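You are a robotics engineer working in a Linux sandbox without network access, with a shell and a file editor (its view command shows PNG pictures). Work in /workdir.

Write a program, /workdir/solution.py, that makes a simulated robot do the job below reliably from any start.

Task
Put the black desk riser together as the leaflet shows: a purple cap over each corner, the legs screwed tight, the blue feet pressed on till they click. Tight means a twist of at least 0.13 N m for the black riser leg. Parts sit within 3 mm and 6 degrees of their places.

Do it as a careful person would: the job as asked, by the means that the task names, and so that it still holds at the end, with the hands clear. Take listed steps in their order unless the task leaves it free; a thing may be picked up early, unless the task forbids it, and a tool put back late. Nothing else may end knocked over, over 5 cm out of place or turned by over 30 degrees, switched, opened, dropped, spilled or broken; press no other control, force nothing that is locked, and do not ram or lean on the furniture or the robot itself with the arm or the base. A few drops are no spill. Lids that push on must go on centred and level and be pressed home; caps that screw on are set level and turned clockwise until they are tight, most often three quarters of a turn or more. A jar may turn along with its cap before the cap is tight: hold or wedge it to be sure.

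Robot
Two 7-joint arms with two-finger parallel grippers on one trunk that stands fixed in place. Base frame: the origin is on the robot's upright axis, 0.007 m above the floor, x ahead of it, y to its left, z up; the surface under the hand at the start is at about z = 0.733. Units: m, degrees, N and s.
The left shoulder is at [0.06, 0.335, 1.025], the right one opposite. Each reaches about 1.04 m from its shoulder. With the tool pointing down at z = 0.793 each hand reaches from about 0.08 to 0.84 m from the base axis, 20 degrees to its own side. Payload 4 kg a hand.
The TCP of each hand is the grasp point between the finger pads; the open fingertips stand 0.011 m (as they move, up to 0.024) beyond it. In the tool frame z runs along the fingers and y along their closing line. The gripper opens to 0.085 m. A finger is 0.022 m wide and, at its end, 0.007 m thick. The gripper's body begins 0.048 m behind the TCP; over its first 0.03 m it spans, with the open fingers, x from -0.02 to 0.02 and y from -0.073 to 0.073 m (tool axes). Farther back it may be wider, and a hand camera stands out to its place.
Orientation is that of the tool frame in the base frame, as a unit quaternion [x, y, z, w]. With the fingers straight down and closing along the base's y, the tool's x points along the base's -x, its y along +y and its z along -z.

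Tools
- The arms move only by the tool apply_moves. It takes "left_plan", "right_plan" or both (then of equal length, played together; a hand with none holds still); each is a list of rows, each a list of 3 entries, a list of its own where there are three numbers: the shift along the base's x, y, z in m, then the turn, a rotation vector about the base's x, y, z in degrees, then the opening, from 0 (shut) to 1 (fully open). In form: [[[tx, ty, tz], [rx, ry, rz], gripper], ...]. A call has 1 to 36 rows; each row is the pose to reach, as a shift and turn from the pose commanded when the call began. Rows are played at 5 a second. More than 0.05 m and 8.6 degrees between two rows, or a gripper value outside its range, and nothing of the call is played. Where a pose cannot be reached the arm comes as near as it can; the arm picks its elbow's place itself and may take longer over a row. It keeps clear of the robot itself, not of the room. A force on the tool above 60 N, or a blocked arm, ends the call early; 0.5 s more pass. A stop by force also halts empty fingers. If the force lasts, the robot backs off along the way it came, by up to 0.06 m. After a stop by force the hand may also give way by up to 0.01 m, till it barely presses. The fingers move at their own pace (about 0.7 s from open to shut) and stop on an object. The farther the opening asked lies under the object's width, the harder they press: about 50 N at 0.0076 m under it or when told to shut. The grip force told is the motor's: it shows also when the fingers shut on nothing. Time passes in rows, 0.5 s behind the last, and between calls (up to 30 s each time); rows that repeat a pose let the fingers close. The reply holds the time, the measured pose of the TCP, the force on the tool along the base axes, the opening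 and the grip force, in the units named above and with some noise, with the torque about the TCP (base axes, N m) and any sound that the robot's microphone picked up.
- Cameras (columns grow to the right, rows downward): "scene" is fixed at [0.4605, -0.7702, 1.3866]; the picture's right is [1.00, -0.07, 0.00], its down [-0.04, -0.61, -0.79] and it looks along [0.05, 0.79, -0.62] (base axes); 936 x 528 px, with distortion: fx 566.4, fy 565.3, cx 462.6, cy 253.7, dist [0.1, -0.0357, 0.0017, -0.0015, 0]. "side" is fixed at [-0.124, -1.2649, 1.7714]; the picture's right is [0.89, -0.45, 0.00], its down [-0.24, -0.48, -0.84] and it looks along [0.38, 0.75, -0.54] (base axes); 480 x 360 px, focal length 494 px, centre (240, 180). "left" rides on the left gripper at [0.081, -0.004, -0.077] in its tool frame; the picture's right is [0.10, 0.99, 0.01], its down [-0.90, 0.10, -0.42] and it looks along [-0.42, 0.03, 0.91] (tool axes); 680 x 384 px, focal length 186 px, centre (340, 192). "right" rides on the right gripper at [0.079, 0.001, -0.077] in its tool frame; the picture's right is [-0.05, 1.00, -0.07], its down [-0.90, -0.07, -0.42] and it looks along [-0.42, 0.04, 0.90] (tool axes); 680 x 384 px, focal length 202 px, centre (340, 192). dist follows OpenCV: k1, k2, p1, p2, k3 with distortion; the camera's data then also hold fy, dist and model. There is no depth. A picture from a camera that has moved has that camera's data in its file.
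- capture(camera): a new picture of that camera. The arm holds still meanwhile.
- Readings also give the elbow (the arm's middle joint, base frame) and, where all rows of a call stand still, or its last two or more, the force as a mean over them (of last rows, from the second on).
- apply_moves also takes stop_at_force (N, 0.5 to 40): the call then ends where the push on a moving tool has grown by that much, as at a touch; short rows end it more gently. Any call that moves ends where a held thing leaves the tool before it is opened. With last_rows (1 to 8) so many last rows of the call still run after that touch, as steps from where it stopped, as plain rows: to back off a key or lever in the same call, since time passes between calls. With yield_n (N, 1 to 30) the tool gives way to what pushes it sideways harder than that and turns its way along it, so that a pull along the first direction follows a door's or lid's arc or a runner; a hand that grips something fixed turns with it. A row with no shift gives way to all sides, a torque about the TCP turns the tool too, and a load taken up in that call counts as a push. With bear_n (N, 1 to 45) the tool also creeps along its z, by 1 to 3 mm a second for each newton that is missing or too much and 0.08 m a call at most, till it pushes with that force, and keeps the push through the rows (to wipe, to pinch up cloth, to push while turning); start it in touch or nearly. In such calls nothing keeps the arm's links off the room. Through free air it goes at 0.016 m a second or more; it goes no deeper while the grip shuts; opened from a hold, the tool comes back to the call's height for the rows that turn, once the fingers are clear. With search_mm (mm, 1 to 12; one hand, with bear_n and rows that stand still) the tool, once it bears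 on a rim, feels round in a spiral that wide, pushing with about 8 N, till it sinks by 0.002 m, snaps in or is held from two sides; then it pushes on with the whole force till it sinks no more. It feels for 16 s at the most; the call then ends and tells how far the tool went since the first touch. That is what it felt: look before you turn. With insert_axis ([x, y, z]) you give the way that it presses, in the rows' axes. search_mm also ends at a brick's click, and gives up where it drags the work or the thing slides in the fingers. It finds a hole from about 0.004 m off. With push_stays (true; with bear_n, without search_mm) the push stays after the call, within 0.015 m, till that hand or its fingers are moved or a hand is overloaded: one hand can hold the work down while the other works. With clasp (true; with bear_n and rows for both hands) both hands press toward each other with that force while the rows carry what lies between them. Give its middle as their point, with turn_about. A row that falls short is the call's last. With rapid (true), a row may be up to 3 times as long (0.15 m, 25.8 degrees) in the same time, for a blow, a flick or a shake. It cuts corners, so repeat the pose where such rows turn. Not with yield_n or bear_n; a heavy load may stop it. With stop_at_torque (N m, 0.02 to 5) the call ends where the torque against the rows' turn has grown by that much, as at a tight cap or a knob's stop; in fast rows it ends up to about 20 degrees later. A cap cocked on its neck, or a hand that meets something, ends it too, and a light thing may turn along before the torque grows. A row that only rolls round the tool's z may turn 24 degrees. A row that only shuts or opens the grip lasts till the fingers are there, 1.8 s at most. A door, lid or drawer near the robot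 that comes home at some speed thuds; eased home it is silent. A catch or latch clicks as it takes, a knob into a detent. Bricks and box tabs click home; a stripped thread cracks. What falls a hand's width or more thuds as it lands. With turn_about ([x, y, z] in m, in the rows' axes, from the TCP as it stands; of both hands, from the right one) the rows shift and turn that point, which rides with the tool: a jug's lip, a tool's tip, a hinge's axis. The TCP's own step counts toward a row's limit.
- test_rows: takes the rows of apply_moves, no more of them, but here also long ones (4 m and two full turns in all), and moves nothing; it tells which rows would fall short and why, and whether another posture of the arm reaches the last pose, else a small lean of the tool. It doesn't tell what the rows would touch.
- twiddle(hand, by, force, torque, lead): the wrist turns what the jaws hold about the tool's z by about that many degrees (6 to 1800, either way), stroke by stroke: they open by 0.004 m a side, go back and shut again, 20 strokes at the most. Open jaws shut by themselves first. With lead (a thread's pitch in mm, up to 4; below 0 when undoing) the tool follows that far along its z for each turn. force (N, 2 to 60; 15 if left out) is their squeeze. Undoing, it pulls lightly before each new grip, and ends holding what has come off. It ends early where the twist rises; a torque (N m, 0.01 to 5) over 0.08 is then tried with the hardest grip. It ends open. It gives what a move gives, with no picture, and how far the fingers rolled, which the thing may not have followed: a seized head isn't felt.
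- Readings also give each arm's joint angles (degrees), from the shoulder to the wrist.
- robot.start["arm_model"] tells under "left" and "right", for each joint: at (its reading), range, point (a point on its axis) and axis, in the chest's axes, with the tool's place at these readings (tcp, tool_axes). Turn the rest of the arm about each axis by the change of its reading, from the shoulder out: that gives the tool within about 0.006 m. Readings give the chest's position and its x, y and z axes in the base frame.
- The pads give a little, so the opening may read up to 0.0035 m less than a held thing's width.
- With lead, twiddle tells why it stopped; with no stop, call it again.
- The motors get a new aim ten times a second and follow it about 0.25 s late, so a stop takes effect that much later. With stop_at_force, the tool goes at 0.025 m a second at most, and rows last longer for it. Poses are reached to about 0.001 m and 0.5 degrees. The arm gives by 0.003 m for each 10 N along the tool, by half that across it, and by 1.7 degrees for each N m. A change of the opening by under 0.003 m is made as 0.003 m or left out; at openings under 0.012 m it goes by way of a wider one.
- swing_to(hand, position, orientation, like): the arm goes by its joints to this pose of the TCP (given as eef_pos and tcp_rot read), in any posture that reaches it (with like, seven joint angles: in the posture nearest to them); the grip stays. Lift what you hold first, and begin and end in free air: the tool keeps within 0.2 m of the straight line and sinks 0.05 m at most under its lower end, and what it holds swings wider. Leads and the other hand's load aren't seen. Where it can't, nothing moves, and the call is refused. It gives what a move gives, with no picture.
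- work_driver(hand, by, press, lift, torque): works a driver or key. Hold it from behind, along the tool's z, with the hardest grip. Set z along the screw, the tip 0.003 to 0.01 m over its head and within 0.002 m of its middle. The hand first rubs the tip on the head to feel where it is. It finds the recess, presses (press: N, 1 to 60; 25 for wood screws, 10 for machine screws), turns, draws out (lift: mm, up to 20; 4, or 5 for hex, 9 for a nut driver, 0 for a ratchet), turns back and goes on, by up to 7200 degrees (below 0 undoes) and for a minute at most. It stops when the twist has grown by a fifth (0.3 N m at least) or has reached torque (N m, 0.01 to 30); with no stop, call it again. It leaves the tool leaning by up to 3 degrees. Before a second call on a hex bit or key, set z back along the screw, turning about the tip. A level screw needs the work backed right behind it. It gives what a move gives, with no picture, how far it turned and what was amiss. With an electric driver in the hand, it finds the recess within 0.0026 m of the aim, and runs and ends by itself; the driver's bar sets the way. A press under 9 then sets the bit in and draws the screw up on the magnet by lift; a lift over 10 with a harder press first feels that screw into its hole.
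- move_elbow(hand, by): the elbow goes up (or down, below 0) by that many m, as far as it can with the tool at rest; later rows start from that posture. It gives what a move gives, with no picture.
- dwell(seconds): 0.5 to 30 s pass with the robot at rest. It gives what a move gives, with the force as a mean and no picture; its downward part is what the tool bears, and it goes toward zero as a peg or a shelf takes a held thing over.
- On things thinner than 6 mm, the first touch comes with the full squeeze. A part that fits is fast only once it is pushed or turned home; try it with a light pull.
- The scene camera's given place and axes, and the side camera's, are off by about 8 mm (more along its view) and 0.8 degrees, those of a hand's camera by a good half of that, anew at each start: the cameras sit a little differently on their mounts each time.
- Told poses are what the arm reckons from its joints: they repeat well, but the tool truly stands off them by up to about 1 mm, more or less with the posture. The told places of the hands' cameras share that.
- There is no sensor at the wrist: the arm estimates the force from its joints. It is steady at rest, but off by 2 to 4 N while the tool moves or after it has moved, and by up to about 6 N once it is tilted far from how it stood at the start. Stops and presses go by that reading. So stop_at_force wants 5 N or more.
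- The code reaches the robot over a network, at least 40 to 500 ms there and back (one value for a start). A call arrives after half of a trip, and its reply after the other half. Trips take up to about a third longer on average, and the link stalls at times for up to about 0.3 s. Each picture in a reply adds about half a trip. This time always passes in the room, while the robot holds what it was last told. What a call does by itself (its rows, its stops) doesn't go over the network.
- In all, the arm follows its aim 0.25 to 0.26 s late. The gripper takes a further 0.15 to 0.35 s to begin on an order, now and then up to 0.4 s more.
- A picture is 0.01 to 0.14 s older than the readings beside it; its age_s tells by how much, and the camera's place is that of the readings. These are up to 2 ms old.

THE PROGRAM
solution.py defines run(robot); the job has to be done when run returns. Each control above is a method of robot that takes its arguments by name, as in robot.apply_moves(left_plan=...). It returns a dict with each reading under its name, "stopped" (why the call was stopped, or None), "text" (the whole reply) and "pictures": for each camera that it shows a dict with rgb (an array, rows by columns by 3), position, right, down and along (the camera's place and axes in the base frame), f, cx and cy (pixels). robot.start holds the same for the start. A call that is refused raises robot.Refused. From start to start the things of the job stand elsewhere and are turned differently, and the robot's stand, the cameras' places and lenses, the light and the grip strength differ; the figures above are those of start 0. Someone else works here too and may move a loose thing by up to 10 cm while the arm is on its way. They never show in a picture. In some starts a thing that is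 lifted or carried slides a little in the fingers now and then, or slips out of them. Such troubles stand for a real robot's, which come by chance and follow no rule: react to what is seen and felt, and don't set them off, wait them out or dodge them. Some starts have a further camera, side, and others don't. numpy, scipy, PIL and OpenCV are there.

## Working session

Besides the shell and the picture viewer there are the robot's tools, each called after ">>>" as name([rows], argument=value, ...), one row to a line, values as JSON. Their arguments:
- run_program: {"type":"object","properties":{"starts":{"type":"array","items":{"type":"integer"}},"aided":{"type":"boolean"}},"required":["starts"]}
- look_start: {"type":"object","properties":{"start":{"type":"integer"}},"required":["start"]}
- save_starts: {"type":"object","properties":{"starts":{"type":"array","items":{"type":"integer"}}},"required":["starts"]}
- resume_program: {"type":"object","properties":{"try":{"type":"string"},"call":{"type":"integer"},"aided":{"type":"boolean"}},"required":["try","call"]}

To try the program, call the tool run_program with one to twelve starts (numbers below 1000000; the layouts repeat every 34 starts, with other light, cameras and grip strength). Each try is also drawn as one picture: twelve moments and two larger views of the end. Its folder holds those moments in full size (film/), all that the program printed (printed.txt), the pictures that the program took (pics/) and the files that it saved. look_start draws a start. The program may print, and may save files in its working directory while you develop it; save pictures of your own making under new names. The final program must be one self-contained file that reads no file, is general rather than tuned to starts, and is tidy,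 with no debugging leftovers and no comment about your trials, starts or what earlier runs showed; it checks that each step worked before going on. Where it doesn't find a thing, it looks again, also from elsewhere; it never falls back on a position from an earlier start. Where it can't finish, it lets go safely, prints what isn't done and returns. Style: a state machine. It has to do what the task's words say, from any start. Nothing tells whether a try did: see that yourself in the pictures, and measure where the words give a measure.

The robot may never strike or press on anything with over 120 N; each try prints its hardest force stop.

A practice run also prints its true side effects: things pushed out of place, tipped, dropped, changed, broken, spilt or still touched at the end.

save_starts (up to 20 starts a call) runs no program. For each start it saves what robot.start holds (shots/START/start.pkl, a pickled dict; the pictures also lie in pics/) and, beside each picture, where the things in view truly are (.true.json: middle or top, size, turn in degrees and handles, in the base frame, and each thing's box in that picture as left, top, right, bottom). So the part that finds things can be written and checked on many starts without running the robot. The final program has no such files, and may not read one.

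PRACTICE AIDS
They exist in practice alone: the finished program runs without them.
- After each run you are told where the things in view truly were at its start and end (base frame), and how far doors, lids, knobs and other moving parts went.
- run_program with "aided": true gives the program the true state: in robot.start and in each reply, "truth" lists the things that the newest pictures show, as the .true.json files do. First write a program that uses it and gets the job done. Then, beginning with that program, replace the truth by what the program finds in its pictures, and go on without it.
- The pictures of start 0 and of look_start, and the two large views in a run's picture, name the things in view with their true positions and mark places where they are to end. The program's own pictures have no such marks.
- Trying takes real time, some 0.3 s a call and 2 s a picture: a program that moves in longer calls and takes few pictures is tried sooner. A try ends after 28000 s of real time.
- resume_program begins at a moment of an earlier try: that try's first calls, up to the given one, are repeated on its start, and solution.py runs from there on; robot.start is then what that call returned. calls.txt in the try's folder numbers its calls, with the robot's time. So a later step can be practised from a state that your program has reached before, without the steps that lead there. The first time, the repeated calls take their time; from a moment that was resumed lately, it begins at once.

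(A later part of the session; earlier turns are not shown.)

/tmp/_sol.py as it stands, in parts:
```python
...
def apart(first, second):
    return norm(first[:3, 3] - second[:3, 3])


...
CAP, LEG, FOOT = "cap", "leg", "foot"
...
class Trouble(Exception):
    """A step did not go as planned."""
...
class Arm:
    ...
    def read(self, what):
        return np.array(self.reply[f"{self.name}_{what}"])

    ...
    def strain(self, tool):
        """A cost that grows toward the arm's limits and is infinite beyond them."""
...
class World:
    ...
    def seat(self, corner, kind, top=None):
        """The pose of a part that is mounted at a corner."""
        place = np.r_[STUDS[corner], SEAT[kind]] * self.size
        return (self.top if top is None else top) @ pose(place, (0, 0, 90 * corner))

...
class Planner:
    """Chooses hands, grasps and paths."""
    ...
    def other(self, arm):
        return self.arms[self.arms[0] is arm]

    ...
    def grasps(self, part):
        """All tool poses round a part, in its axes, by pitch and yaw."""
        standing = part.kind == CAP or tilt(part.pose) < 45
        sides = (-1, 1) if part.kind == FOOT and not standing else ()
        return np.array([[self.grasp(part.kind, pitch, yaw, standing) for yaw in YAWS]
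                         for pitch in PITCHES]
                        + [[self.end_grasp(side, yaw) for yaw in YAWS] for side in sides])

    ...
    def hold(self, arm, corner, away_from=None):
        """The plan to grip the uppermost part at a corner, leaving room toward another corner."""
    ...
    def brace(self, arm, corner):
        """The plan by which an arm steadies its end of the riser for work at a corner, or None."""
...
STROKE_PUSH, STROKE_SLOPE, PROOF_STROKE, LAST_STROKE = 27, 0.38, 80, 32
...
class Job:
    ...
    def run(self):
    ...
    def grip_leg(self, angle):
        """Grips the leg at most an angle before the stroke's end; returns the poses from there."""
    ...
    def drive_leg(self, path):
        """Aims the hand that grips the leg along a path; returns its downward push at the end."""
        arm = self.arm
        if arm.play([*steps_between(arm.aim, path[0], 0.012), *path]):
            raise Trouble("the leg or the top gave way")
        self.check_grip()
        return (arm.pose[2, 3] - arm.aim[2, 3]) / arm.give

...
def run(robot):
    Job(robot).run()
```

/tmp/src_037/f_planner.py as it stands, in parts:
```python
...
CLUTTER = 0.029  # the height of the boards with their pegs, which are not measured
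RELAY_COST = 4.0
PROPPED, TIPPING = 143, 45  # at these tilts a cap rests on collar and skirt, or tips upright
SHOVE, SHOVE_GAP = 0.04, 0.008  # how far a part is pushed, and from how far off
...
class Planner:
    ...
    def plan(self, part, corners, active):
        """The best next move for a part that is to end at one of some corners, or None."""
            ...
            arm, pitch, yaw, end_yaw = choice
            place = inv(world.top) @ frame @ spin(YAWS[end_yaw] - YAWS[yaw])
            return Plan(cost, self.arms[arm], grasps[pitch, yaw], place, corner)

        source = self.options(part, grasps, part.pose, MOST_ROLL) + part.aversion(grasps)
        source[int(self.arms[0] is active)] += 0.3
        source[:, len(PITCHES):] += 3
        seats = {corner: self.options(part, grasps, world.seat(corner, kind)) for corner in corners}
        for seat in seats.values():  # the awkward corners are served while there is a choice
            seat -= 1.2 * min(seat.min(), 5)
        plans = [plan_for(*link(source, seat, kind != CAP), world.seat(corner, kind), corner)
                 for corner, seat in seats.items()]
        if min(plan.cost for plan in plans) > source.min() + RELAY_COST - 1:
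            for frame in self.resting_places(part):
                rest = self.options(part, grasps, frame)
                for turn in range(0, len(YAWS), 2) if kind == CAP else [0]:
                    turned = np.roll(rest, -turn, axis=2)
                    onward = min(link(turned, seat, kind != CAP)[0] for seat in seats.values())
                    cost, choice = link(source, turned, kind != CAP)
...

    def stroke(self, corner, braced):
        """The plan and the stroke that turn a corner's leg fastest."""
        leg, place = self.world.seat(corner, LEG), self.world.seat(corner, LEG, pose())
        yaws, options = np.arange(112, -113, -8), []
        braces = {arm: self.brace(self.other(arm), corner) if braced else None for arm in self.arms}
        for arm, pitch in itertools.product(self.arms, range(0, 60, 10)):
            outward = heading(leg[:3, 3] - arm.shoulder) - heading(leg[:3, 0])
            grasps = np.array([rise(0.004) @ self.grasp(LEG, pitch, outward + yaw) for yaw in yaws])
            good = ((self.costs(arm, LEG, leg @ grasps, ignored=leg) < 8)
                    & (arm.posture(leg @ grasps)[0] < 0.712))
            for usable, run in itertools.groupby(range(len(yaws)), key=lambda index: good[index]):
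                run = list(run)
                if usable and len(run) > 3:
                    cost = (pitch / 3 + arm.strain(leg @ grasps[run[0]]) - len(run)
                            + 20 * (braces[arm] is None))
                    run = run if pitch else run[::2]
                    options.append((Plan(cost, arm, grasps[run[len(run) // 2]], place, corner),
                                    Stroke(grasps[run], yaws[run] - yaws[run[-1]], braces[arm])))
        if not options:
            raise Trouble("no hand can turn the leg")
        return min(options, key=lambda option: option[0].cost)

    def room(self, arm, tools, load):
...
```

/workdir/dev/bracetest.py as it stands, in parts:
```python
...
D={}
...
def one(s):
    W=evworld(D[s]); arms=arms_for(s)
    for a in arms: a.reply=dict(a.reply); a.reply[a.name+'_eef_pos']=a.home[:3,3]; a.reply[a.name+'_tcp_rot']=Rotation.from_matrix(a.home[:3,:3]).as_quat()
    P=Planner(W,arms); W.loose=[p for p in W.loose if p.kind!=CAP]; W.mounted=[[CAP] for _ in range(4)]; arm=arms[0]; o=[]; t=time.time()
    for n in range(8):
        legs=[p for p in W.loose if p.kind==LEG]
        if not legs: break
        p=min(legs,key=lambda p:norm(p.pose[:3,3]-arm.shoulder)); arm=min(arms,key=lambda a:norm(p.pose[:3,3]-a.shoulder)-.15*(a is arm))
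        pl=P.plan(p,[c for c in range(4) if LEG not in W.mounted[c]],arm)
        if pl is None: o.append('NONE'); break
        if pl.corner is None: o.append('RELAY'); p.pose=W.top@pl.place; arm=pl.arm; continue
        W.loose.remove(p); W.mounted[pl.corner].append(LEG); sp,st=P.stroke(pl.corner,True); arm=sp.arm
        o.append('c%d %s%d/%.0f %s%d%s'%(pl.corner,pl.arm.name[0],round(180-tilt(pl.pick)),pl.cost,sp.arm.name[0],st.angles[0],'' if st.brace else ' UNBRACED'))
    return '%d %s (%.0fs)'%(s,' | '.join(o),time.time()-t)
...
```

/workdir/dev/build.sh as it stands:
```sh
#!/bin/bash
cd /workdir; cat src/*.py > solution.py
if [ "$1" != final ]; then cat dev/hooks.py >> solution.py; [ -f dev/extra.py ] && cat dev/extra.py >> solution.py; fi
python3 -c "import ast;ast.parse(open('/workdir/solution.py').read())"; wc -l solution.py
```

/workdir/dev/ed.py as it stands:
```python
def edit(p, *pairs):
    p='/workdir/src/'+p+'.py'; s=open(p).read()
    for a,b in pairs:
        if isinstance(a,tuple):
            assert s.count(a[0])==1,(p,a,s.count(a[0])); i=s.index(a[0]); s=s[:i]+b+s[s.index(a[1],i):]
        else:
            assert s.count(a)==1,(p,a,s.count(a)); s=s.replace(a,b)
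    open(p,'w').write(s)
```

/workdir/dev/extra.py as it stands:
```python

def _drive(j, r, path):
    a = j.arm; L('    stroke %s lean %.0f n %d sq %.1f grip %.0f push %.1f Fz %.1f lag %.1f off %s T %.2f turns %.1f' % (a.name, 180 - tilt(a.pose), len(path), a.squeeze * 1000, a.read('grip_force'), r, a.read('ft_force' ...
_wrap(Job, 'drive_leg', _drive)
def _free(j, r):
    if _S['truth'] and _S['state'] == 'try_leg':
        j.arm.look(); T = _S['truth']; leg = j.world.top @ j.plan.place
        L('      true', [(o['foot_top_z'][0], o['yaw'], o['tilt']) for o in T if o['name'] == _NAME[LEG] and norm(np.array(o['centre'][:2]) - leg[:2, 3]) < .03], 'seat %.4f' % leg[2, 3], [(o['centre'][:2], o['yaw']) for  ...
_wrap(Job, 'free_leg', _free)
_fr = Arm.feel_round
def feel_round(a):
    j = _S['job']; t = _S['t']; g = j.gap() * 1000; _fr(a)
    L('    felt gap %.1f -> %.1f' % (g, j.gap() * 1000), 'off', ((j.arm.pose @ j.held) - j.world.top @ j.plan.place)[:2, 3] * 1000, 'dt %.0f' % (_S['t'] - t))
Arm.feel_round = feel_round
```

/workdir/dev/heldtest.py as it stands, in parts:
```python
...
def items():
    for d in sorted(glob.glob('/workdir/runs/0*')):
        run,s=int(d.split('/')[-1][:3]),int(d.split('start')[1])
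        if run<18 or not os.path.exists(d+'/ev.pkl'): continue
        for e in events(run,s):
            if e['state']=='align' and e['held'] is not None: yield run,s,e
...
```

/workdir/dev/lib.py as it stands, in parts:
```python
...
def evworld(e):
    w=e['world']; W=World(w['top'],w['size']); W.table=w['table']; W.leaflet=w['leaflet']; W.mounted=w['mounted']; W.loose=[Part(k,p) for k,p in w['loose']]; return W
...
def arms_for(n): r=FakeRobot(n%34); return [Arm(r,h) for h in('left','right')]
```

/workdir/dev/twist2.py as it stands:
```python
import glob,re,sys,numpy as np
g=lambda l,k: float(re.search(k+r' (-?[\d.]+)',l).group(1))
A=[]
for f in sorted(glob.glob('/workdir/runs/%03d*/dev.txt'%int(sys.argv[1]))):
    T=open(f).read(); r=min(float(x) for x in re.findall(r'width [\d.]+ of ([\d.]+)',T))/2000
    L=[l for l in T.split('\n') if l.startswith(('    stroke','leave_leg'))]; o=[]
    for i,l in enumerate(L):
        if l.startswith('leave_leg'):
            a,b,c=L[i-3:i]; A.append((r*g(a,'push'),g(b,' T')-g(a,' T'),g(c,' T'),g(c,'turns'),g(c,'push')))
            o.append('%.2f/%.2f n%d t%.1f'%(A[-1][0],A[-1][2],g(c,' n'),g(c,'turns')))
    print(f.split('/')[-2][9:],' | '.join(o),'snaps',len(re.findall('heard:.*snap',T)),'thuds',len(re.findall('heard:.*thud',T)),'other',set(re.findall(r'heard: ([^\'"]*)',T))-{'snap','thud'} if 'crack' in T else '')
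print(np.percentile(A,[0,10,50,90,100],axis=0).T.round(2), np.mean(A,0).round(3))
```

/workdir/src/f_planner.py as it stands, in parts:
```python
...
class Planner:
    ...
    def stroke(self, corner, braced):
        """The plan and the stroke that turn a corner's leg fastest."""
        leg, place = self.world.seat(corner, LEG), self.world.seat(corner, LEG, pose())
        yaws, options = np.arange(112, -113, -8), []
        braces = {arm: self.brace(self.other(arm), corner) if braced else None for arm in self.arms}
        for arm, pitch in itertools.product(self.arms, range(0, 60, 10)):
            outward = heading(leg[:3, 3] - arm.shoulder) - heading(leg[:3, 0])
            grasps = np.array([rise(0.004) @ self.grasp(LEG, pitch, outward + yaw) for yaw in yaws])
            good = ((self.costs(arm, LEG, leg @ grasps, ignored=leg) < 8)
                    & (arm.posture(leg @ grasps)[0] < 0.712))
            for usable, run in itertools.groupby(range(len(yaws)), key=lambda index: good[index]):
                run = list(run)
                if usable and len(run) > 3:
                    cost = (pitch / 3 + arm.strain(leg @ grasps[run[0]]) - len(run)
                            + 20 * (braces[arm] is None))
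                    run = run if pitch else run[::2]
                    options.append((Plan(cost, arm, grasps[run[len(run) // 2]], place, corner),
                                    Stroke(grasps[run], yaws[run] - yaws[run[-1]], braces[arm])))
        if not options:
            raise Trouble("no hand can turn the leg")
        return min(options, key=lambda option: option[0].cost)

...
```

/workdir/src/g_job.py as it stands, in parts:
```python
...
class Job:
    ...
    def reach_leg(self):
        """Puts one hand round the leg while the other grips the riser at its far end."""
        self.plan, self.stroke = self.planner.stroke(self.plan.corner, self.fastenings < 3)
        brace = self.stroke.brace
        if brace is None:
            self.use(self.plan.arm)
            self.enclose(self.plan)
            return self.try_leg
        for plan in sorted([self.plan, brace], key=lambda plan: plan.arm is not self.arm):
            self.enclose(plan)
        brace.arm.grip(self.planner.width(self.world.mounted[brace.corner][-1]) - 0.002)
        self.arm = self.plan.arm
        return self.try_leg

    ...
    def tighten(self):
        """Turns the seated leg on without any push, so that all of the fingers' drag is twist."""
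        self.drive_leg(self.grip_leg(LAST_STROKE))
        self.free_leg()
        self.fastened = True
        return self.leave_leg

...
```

```bash
cd /workdir && python3 - <<'E'
exec(open('dev/ed.py').read())
edit('f_planner',
('''RELAY_COST = 4.0
''','''RELAY_COST, UNBRACED_COST = 4.0, 2.5
'''),
('''        for seat in seats.values():  # the awkward corners are served while there is a choice
            seat -= 1.2 * min(seat.min(), 5)
''','''        for corner, seat in seats.items():
            seat -= 1.2 * min(seat.min(), 5)  # awkward corners are served while there is a choice
            if kind == LEG and not any(stroke.brace for _, stroke in self.strokes(corner, True)):
                seat += UNBRACED_COST
'''),
('''    def stroke(self, corner, braced):
        """The plan and the stroke that turn a corner's leg fastest."""
''','''    def strokes(self, corner, braced):
        """All the ways to turn a corner's leg, each as a plan and a stroke."""
'''),
('''        if not options:
            raise Trouble("no hand can turn the leg")
        return min(options, key=lambda option: option[0].cost)
''','''        return options
'''))
edit('g_job',
('''        self.plan, self.stroke = self.planner.stroke(self.plan.corner, self.fastenings < 3)
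''','''        options = self.planner.strokes(self.plan.corner, self.fastenings < 3)
        if not options:
            raise Trouble("no hand can turn the leg")
        self.plan, self.stroke = min(options, key=lambda option: option[0].cost)
'''),
('''        self.drive_leg(self.grip_leg(LAST_STROKE))
''','''        self.drive_leg(self.grip_leg(LAST_STROKE if self.stroke.brace else LAST_STROKE / 2))
'''))
E
sed -i 's/P.stroke(pl.corner,True)/min(P.strokes(pl.corner,True),key=lambda o:o[0].cost)/' dev/bracetest.py; python3 dev/bracetest.py 5 19 33; grep -n "class Stroke" -B1 -A8 src/*.py | cut -c1-140;  grep -n "class Plan:" -B1 -A8 src/*.py | cut -c1-140; sed -n 111,137p src/f_planner.py
```

```text
34 layouts
5 c1 r0/-0 r224 UNBRACED | c0 r0/0 r224 | c2 r0/0 l224 | c3 r0/0 r224 (2s)
19 c0 l10/0 r48 | c3 r10/1 l224 UNBRACED | c1 l20/1 l224 | c2 r20/1 l224 (2s)
33 c0 l0/-0 l224 UNBRACED | c1 l10/0 l224 | c2 l10/0 l224 | c3 r0/0 r224 (2s)
src/f_planner.py-52-@dataclass
src/f_planner.py:53:class Stroke:
src/f_planner.py-54-    """How a hand turns a leg."""
src/f_planner.py-55-    grasps: np.ndarray  # the tool's poses in the leg's axes, clockwise
src/f_planner.py-56-    angles: np.ndarray  # how far each of them is from the last
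src/f_planner.py-57-    brace: Plan | None  # how the other hand steadies the riser meanwhile
src/f_planner.py-58-
src/f_planner.py-59-
src/f_planner.py-60-class Planner:
src/f_planner.py-61-    """Chooses hands, grasps and paths."""
src/f_planner.py-42-@dataclass
src/f_planner.py:43:class Plan:
src/f_planner.py-44-    """How one arm holds a part, and the corner or resting place on the top where it ends."""
src/f_planner.py-45-    cost: float
src/f_planner.py-46-    arm: Arm
src/f_planner.py-47-    pick: np.ndarray  # the tool's pose in the part's axes
src/f_planner.py-48-    place: np.ndarray  # the part's pose at the end, in the top's axes
src/f_planner.py-49-    corner: int | None
src/f_planner.py-50-
src/f_planner.py-51-
    def straying(self, tools):
        """A cost for a hand that sticks out of the area in which things have been seen."""
        body = carry(tools, box_corners(hand_boxes(0.04, 0.04)[5:]))
        return np.maximum((self.known_area.distance(body[..., :2]).max(1) - 0.07) / 0.025, 0) ** 2

    def passes_other_hand(self, arm, tools):
        """Whether an arm keeps clear of the hand that waits at home."""
        other = self.other(arm).home[:3, 3]
        wrist = arm.shoulder + arm.to_wrist(tools)
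        points = np.linspace(wrist, tools[..., :3, 3], 4)
        return norm((points - other)[..., :2], axis=-1).min(0) > 0.19

    def costs(self, arm, kind, tools, usable=True, ignored=None, width=None):
        """The cost of having the hand round a part, or another width, at an array of poses."""
        lean = 180 - tilt(tools)
        cost = (lean / 35) ** 2 + (arm.strain(tools) + arm.strain(rise(HOVER[kind]) @ tools)) / 2
        usable = usable & np.isfinite(cost) & (lean < 62) & self.passes_other_hand(arm, tools)
        if usable.any():
            width = self.width(kind) if width is None else width
            boxes = hand_boxes(width + JAW_PLAY * (width > 0), width)
            body = carry(tools[usable], box_corners(boxes[5:]))
            gap = clearance(tools[usable], boxes, self.world.obstacles(ignored))
            gap = np.minimum(gap, body[..., 2].min(1) - self.world.table - 0.018)
            cost[usable] += (np.where(gap < 0.0015, np.inf, np.maximum(2.5 - gap / 0.005, 0) ** 2)
                             + self.straying(tools[usable]))
        return np.where(usable, cost, np.inf)
```

```bash
cd /workdir && sed '/^def one/,$d' dev/bracetest.py > /tmp/b2.py && cat >> /tmp/b2.py <<'E'
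for s in (5,19,33):
    W=evworld(D[s]); arms=arms_for(s); P=Planner(W,arms); W.loose=[p for p in W.loose if p.kind!=CAP]; W.mounted=[[CAP] for _ in range(4)]
    if s==19: W.mounted[0].append(LEG)
    print(s)
    for c in range(4):
        print('  c',c,W.seat(c,CAP)[:2,3].round(2),'hold',[[round(float(P.hold(a,c,aw).cost),1) for aw in [None]+[k for k in range(4) if apart(W.seat(k,CAP),W.seat(c,CAP))>.2]] for a in arms],'brace',[P.brace(P.other(a),c) is not None for a in arms],sorted({(p.arm.name,st.brace is not None) for p,st in P.strokes(c,True)}))
E
python3 /tmp/b2.py; grep -n "def obstacles" -A22 src/e_world.py
```

```text
5
  c 0 [ 0.58 -0.31] hold [[2.5, 2.5, inf], [1.7, 1.7, 1.7]] brace [False, True] [('left', False), ('right', True)]
  c 1 [ 0.68 -0.09] hold [[2.0, 2.0, 2.0], [1.9, 2.0, 2.0]] brace [True, False] [('left', True), ('right', False)]
  c 2 [ 0.55 -0.03] hold [[1.7, 1.7, 1.7], [1.7, 1.7, 1.7]] brace [True, False] [('left', True), ('right', False)]
  c 3 [ 0.45 -0.26] hold [[1.7, 2.0, 1.7], [1.9, 1.9, 1.9]] brace [False, True] [('left', False), ('right', True)]
19
  c 0 [0.77 0.18] hold [[0.1, 0.1, 0.5], [1.3, 1.3, 1.8]] brace [False, True] [('left', False), ('right', True)]
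  c 1 [0.64 0.37] hold [[1.8, 1.8, 1.8], [inf, inf, inf]] brace [True, False] [('left', True), ('right', False)]
  c 2 [0.53 0.29] hold [[1.8, 1.9, 1.9], [1.8, 2.3, 1.8]] brace [True, False] [('left', True), ('right', False)]
  c 3 [0.66 0.1 ] hold [[1.8, 1.9, 1.8], [1.8, 2.2, 1.8]] brace [False, True] [('left', False), ('right', True)]
33
  c 0 [0.68 0.12] hold [[1.7, 1.7, 1.7], [2.1, 2.1, 2.1]] brace [False, True] [('left', False), ('right', True)]
  c 1 [0.57 0.35] hold [[1.5, 1.6, 1.6], [2.4, 2.9, inf]] brace [True, False] [('left', True), ('right', False)]
  c 2 [0.43 0.29] hold [[1.7, 1.7, 1.7], [1.8, 1.8, 1.8]] brace [True, False] [('left', True), ('right', False)]
  c 3 [0.54 0.05] hold [[1.6, 1.6, 1.6], [1.5, 1.8, 1.6]] brace [False, True] [('left', False), ('right', True)]
348:    def obstacles(self, ignored=None):
349-        """Points on all that the hand must keep off, but for the part at an ignored pose."""
350-        face = list(itertools.product(np.linspace(-1, 1, 25), np.linspace(-1, 1, 17)))
351-        top = np.vstack([prism(np.array(face) * TOP_HALF, 0), prism(STUDS, STUD_HEIGHT)])
352-        things = [(part.kind, part.pose) for part in self.loose]
353-        things += [(kind, self.seat(c, kind)) for c, kinds in enumerate(self.mounted)
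354-                   for kind in kinds]
355-        return np.vstack([carry(self.top, top * self.size), self.leaflet_points(0.02)]
356-                         + [carry(frame, self.part_points(kind)) for kind, frame in things
357-                            if ignored is None or apart(frame, ignored) > MM])
358-
359-
```

```bash
cd /workdir && cp /tmp/src_037/*.py src/ && python3 - <<'E'
exec(open('dev/ed.py').read())
edit('f_planner',
('''        """The plan and the stroke that turn a corner's leg fastest."""
''','''        """The plan and the stroke that turn a corner's leg fastest, braced if that can be."""
'''),
('''                    cost = (pitch / 3 + arm.strain(leg @ grasps[run[0]]) - len(run)
                            + 20 * (braces[arm] is None))
''','''                    cost = pitch / 3 + arm.strain(leg @ grasps[run[0]]) - len(run)
'''),
('''        return min(options, key=lambda option: option[0].cost)
''','''        return min(options, key=lambda option: (option[1].brace is None, option[0].cost))
'''))
edit('g_job',
('''        self.drive_leg(self.grip_leg(LAST_STROKE))
''','''        self.drive_leg(self.grip_leg(LAST_STROKE if self.stroke.brace else LAST_STROKE / 2))
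'''))
E
sed -i 's/min(P.strokes(pl.corner,True),key=lambda o:o\[0\].cost)/P.stroke(pl.corner,True)/; s/'"''"' if st.brace else/"@%d"%round(180-tilt(sp.pick)) if st.brace else/' dev/bracetest.py; python3 dev/bracetest.py 5 19 33 12 20 9 29 26; dev/build.sh; python3 -c "print([s%34 for s in [7145,8165,8179,8193]])"
```

```text
34 layouts
5 c1 r0/-0 l112@20 | c0 r0/0 r224@0 | c2 r0/0 l224@0 | c3 r0/0 r224@0 (1s)
9 c0 r0/0 r224@0 | c3 r0/0 r224@0 | c2 r0/0 l224@0 | c1 r10/0 l144@10 (1s)
12 c3 r10/0 r224@0 | c0 r30/1 r96@40 | c2 r20/1 l224@0 | c1 r50/4 l224@0 (1s)
19 c0 l10/0 r48@40 | c3 r10/1 r112@20 | c2 r20/1 l224@0 | c1 l20/1 l224@0 (1s)
20 c0 r0/-0 r224@0 | c1 r0/-0 l160@10 | c2 r0/0 l224@0 | c3 r0/0 r224@0 (1s)
26 c3 r0/0 r224@0 | c0 r20/0 r96@20 | c2 r20/1 l224@0 | c1 r40/2 l128@20 (1s)
29 c3 r0/0 r224@0 | c2 r0/0 l224@0 | c0 r10/0 r112@20 | c1 r30/1 l128@20 (1s)
33 c0 l0/-0 r96@20 | c3 r0/0 r224@0 | c2 r10/0 l224@0 | c1 l10/0 l224@0 (1s)
2060 solution.py
[5, 5, 19, 33]
```

>>> run_program(starts=[7145,8179,8193])

```text
start 7145: the program ran to its end; ended at 1449 s after 792 calls; force stops 0; side effects: none; picture: runs/039_start7145/film.png
truly, at the start (base frame, m): black riser top middle [0.565, -0.172, 0.749], turned -113.0 degrees; purple corner cap middle [0.513, 0.142, 0.755], turned 51.0 degrees; purple corner cap middle [0.421, -0.013, 0.751], turned -52.0 degrees; purple corner cap middle [0.766, 0.053, 0.755], turned 174.0 degrees; purple corner cap middle [0.777, 0.259, 0.751], turned -161.0 degrees; black riser leg middle [0.586, -0.433, 0.803], turned 97.0 degrees; blue foot middle [0.626, 0.219, 0.758], turned 91.0 degrees; black riser leg middle [0.505, -0.552, 0.803], turned -42.0 degrees; blue foot middle [0.813, 0.113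, 0.749], turned 152.0 degrees; black riser leg middle [0.499, -0.387, 0.803], turned -146.0 degrees; blue foot middle [0.613, -0.555, 0.749], turned 127.0 degrees; black riser leg middle [0.428, -0.509, 0.803], turned 50.0 degrees; blue foot middle [0.379, -0.282, 0.749], turned -119.0 degrees; leg board middle [0.479, -0.46, 0.746], turned -120.0 degrees; corner cap board middle [0.637, 0.151, 0.751], turned -96.0 degrees
truly, at the end (base frame, m): black riser top middle [0.567, -0.169, 0.749], turned -114.0 degrees; purple corner cap middle [0.548, -0.023, 0.752], turned 67.0 degrees; purple corner cap middle [0.688, -0.086, 0.752], turned -25.0 degrees; purple corner cap middle [0.446, -0.253, 0.752], turned 156.0 degrees; purple corner cap middle [0.585, -0.315, 0.752], turned -114.0 degrees; black riser leg middle [0.452, -0.25, 0.809], turned 110.0 degrees; blue foot middle [0.551, -0.03, 0.859], turned -9.0 degrees; black riser leg middle [0.551, -0.03, 0.809], turned -42.0 degrees; blue foot middle [0.452, -0.25, 0.859], turned 128.0 degrees; black riser leg middle [0.681, -0.088, 0.809], turned -158.0 degrees; blue foot middle [0.582, -0.308, 0.859], turned -168.0 degrees; black riser leg middle [0.582, -0.308, 0.809], turned -10.0 degrees; blue foot middle [0.681, -0.088, 0.859], turned 143.0 degrees; leg board middle [0.479, -0.46, 0.746], turned -120.0 degrees
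The riser is assembled.

start 8179: the program ran to its end; ended at 1393 s after 805 calls; force stops 0; side effects: none; picture: runs/039_start8179/film.png
truly, at the start (base frame, m): black riser top middle [0.647, 0.234, 0.753], turned -54.0 degrees; purple corner cap middle [0.46, 0.473, 0.764], turned -47.0 degrees; purple corner cap middle [0.754, 0.531, 0.755], turned -44.0 degrees; purple corner cap middle [0.602, 0.587, 0.764], turned -75.0 degrees; purple corner cap middle [0.692, 0.647, 0.755], turned -47.0 degrees; black riser leg middle [0.768, 0.022, 0.804], turned 45.0 degrees; blue foot middle [0.537, 0.662, 0.754], turned 115.0 degrees; black riser leg middle [0.775, -0.081, 0.804], turned 3.0 degrees; blue foot middle [0.428, 0.585, 0.762], turned -73.0 degrees; black riser leg middle [0.683, -0.011, 0.804], turned 88.0 degrees; blue foot middle [0.511, 0.032, 0.754], turned 176.0 degrees; black riser leg middle [0.703, -0.118, 0.804], turned -82.0 degrees; blue foot middle [0.516, -0.02, 0.754], turned -79.0 degrees; corner cap board middle [0.566, 0.522, 0.756], turned -76.0 degrees; leg board middle [0.713, -0.046, 0.751], turned -82.0 degrees
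truly, at the end (base frame, m): black riser top middle [0.646, 0.231, 0.753], turned -55.0 degrees; purple corner cap middle [0.636, 0.37, 0.756], turned 35.0 degrees; purple corner cap middle [0.519, 0.287, 0.756], turned 124.0 degrees; purple corner cap middle [0.773, 0.176, 0.756], turned -53.0 degrees; purple corner cap middle [0.656, 0.093, 0.756], turned -145.0 degrees; black riser leg middle [0.635, 0.363, 0.81], turned 18.0 degrees; blue foot middle [0.657, 0.099, 0.857], turned 151.0 degrees; black riser leg middle [0.525, 0.285, 0.81], turned 39.0 degrees; blue foot middle [0.635, 0.363, 0.857], turned -38.0 degrees; black riser leg middle [0.767, 0.177, 0.81], turned 96.0 degrees; blue foot middle [0.525, 0.285, 0.857], turned 77.0 degrees; black riser leg middle [0.657, 0.099, 0.81], turned -61.0 degrees; blue foot middle [0.767, 0.177, 0.857], turned -29.0 degrees
The riser is assembled.

start 8193: the program ran to its end; ended at 1269 s after 752 calls; force stops 0; side effects: none; picture: runs/039_start8193/film.png
truly, at the start (base frame, m): black riser top middle [0.555, 0.204, 0.743], turned -66.0 degrees; purple corner cap middle [0.362, 0.586, 0.754], turned 39.0 degrees; purple corner cap middle [0.45, 0.498, 0.754], turned 5.0 degrees; purple corner cap middle [0.653, 0.446, 0.748], turned -3.0 degrees; purple corner cap middle [0.657, 0.564, 0.75], turned -115.0 degrees; black riser leg middle [0.671, -0.045, 0.801], turned 153.0 degrees; blue foot middle [0.452, 0.599, 0.752], turned -148.0 degrees; black riser leg middle [0.675, -0.114, 0.801], turned -79.0 degrees; blue foot middle [0.384, 0.236, 0.743], turned -30.0 degrees; black riser leg middle [0.557, -0.052, 0.801], turned -11.0 degrees; blue foot middle [0.625, -0.233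, 0.743], turned 31.0 degrees; black riser leg middle [0.61, -0.128, 0.801], turned 4.0 degrees; blue foot middle [0.393, 0.089, 0.743], turned 122.0 degrees; corner cap board middle [0.494, 0.527, 0.745], turned -77.0 degrees; leg board middle [0.601, -0.099, 0.74], turned -71.0 degrees
truly, at the end (base frame, m): black riser top middle [0.552, 0.206, 0.743], turned -63.0 degrees; purple corner cap middle [0.686, 0.122, 0.746], turned -63.0 degrees; purple corner cap middle [0.419, 0.29, 0.746], turned 116.0 degrees; purple corner cap middle [0.565, 0.364, 0.746], turned 26.0 degrees; purple corner cap middle [0.538, 0.049, 0.746], turned -154.0 degrees; black riser leg middle [0.562, 0.357, 0.808], turned 25.0 degrees; blue foot middle [0.425, 0.288, 0.861], turned 150.0 degrees; black riser leg middle [0.425, 0.288, 0.808], turned -130.0 degrees; blue foot middle [0.562, 0.357, 0.861], turned 116.0 degrees; black riser leg middle [0.678, 0.124, 0.808], turned 177.0 degrees; blue foot middle [0.541, 0.055, 0.861], turned 42.0 degrees; black riser leg middle [0.541, 0.055, 0.808], turned -44.0 degrees; blue foot middle [0.678, 0.124, 0.861], turned 163.0 degrees
The riser is assembled.
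```

```bash
cd /workdir && python3 dev/twist2.py 39; grep -c TROUBLE runs/039_*/dev.txt
```

```text
7145 0.26/0.19 n5 t4.6 | 0.24/0.34 n3 t4.9 | 0.26/0.30 n3 t4.9 | 0.25/0.23 n3 t5.7 snaps 4 thuds 0 other 
8179 0.23/0.04 n5 t4.4 | 0.24/0.09 n5 t4.6 | 0.24/0.25 n3 t4.9 | 0.22/0.07 n3 t4.9 snaps 4 thuds 0 other 
8193 0.25/0.13 n5 t4.8 | 0.22/0.13 n3 t4.9 | 0.25/0.15 n3 t5.1 | 0.23/0.18 n3 t4.9 snaps 4 thuds 0 other 
[[ 0.22  0.22  0.24  0.26  0.26]
 [-0.06  0.04  0.22  0.32  0.41]
 [ 0.04  0.07  0.16  0.3   0.34]
 [ 4.4   4.6   4.9   5.08  5.7 ]
 [-1.3  -0.84  0.1   1.66  1.7 ]] [0.242 0.193 0.175 4.883 0.283]
runs/039_start7145/dev.txt:0
runs/039_start8179/dev.txt:0
runs/039_start8193/dev.txt:0
```

```bash
cd /workdir && rm -rf /tmp/src_039 && cp -r src /tmp/src_039 && dev/build.sh final && python3 dev/tidy.py && cp solution.py /tmp/solution_040.py
```

```text
1972 solution.py
long []
unused ['_', '__init__']
undefined ['trouble']
[]
```

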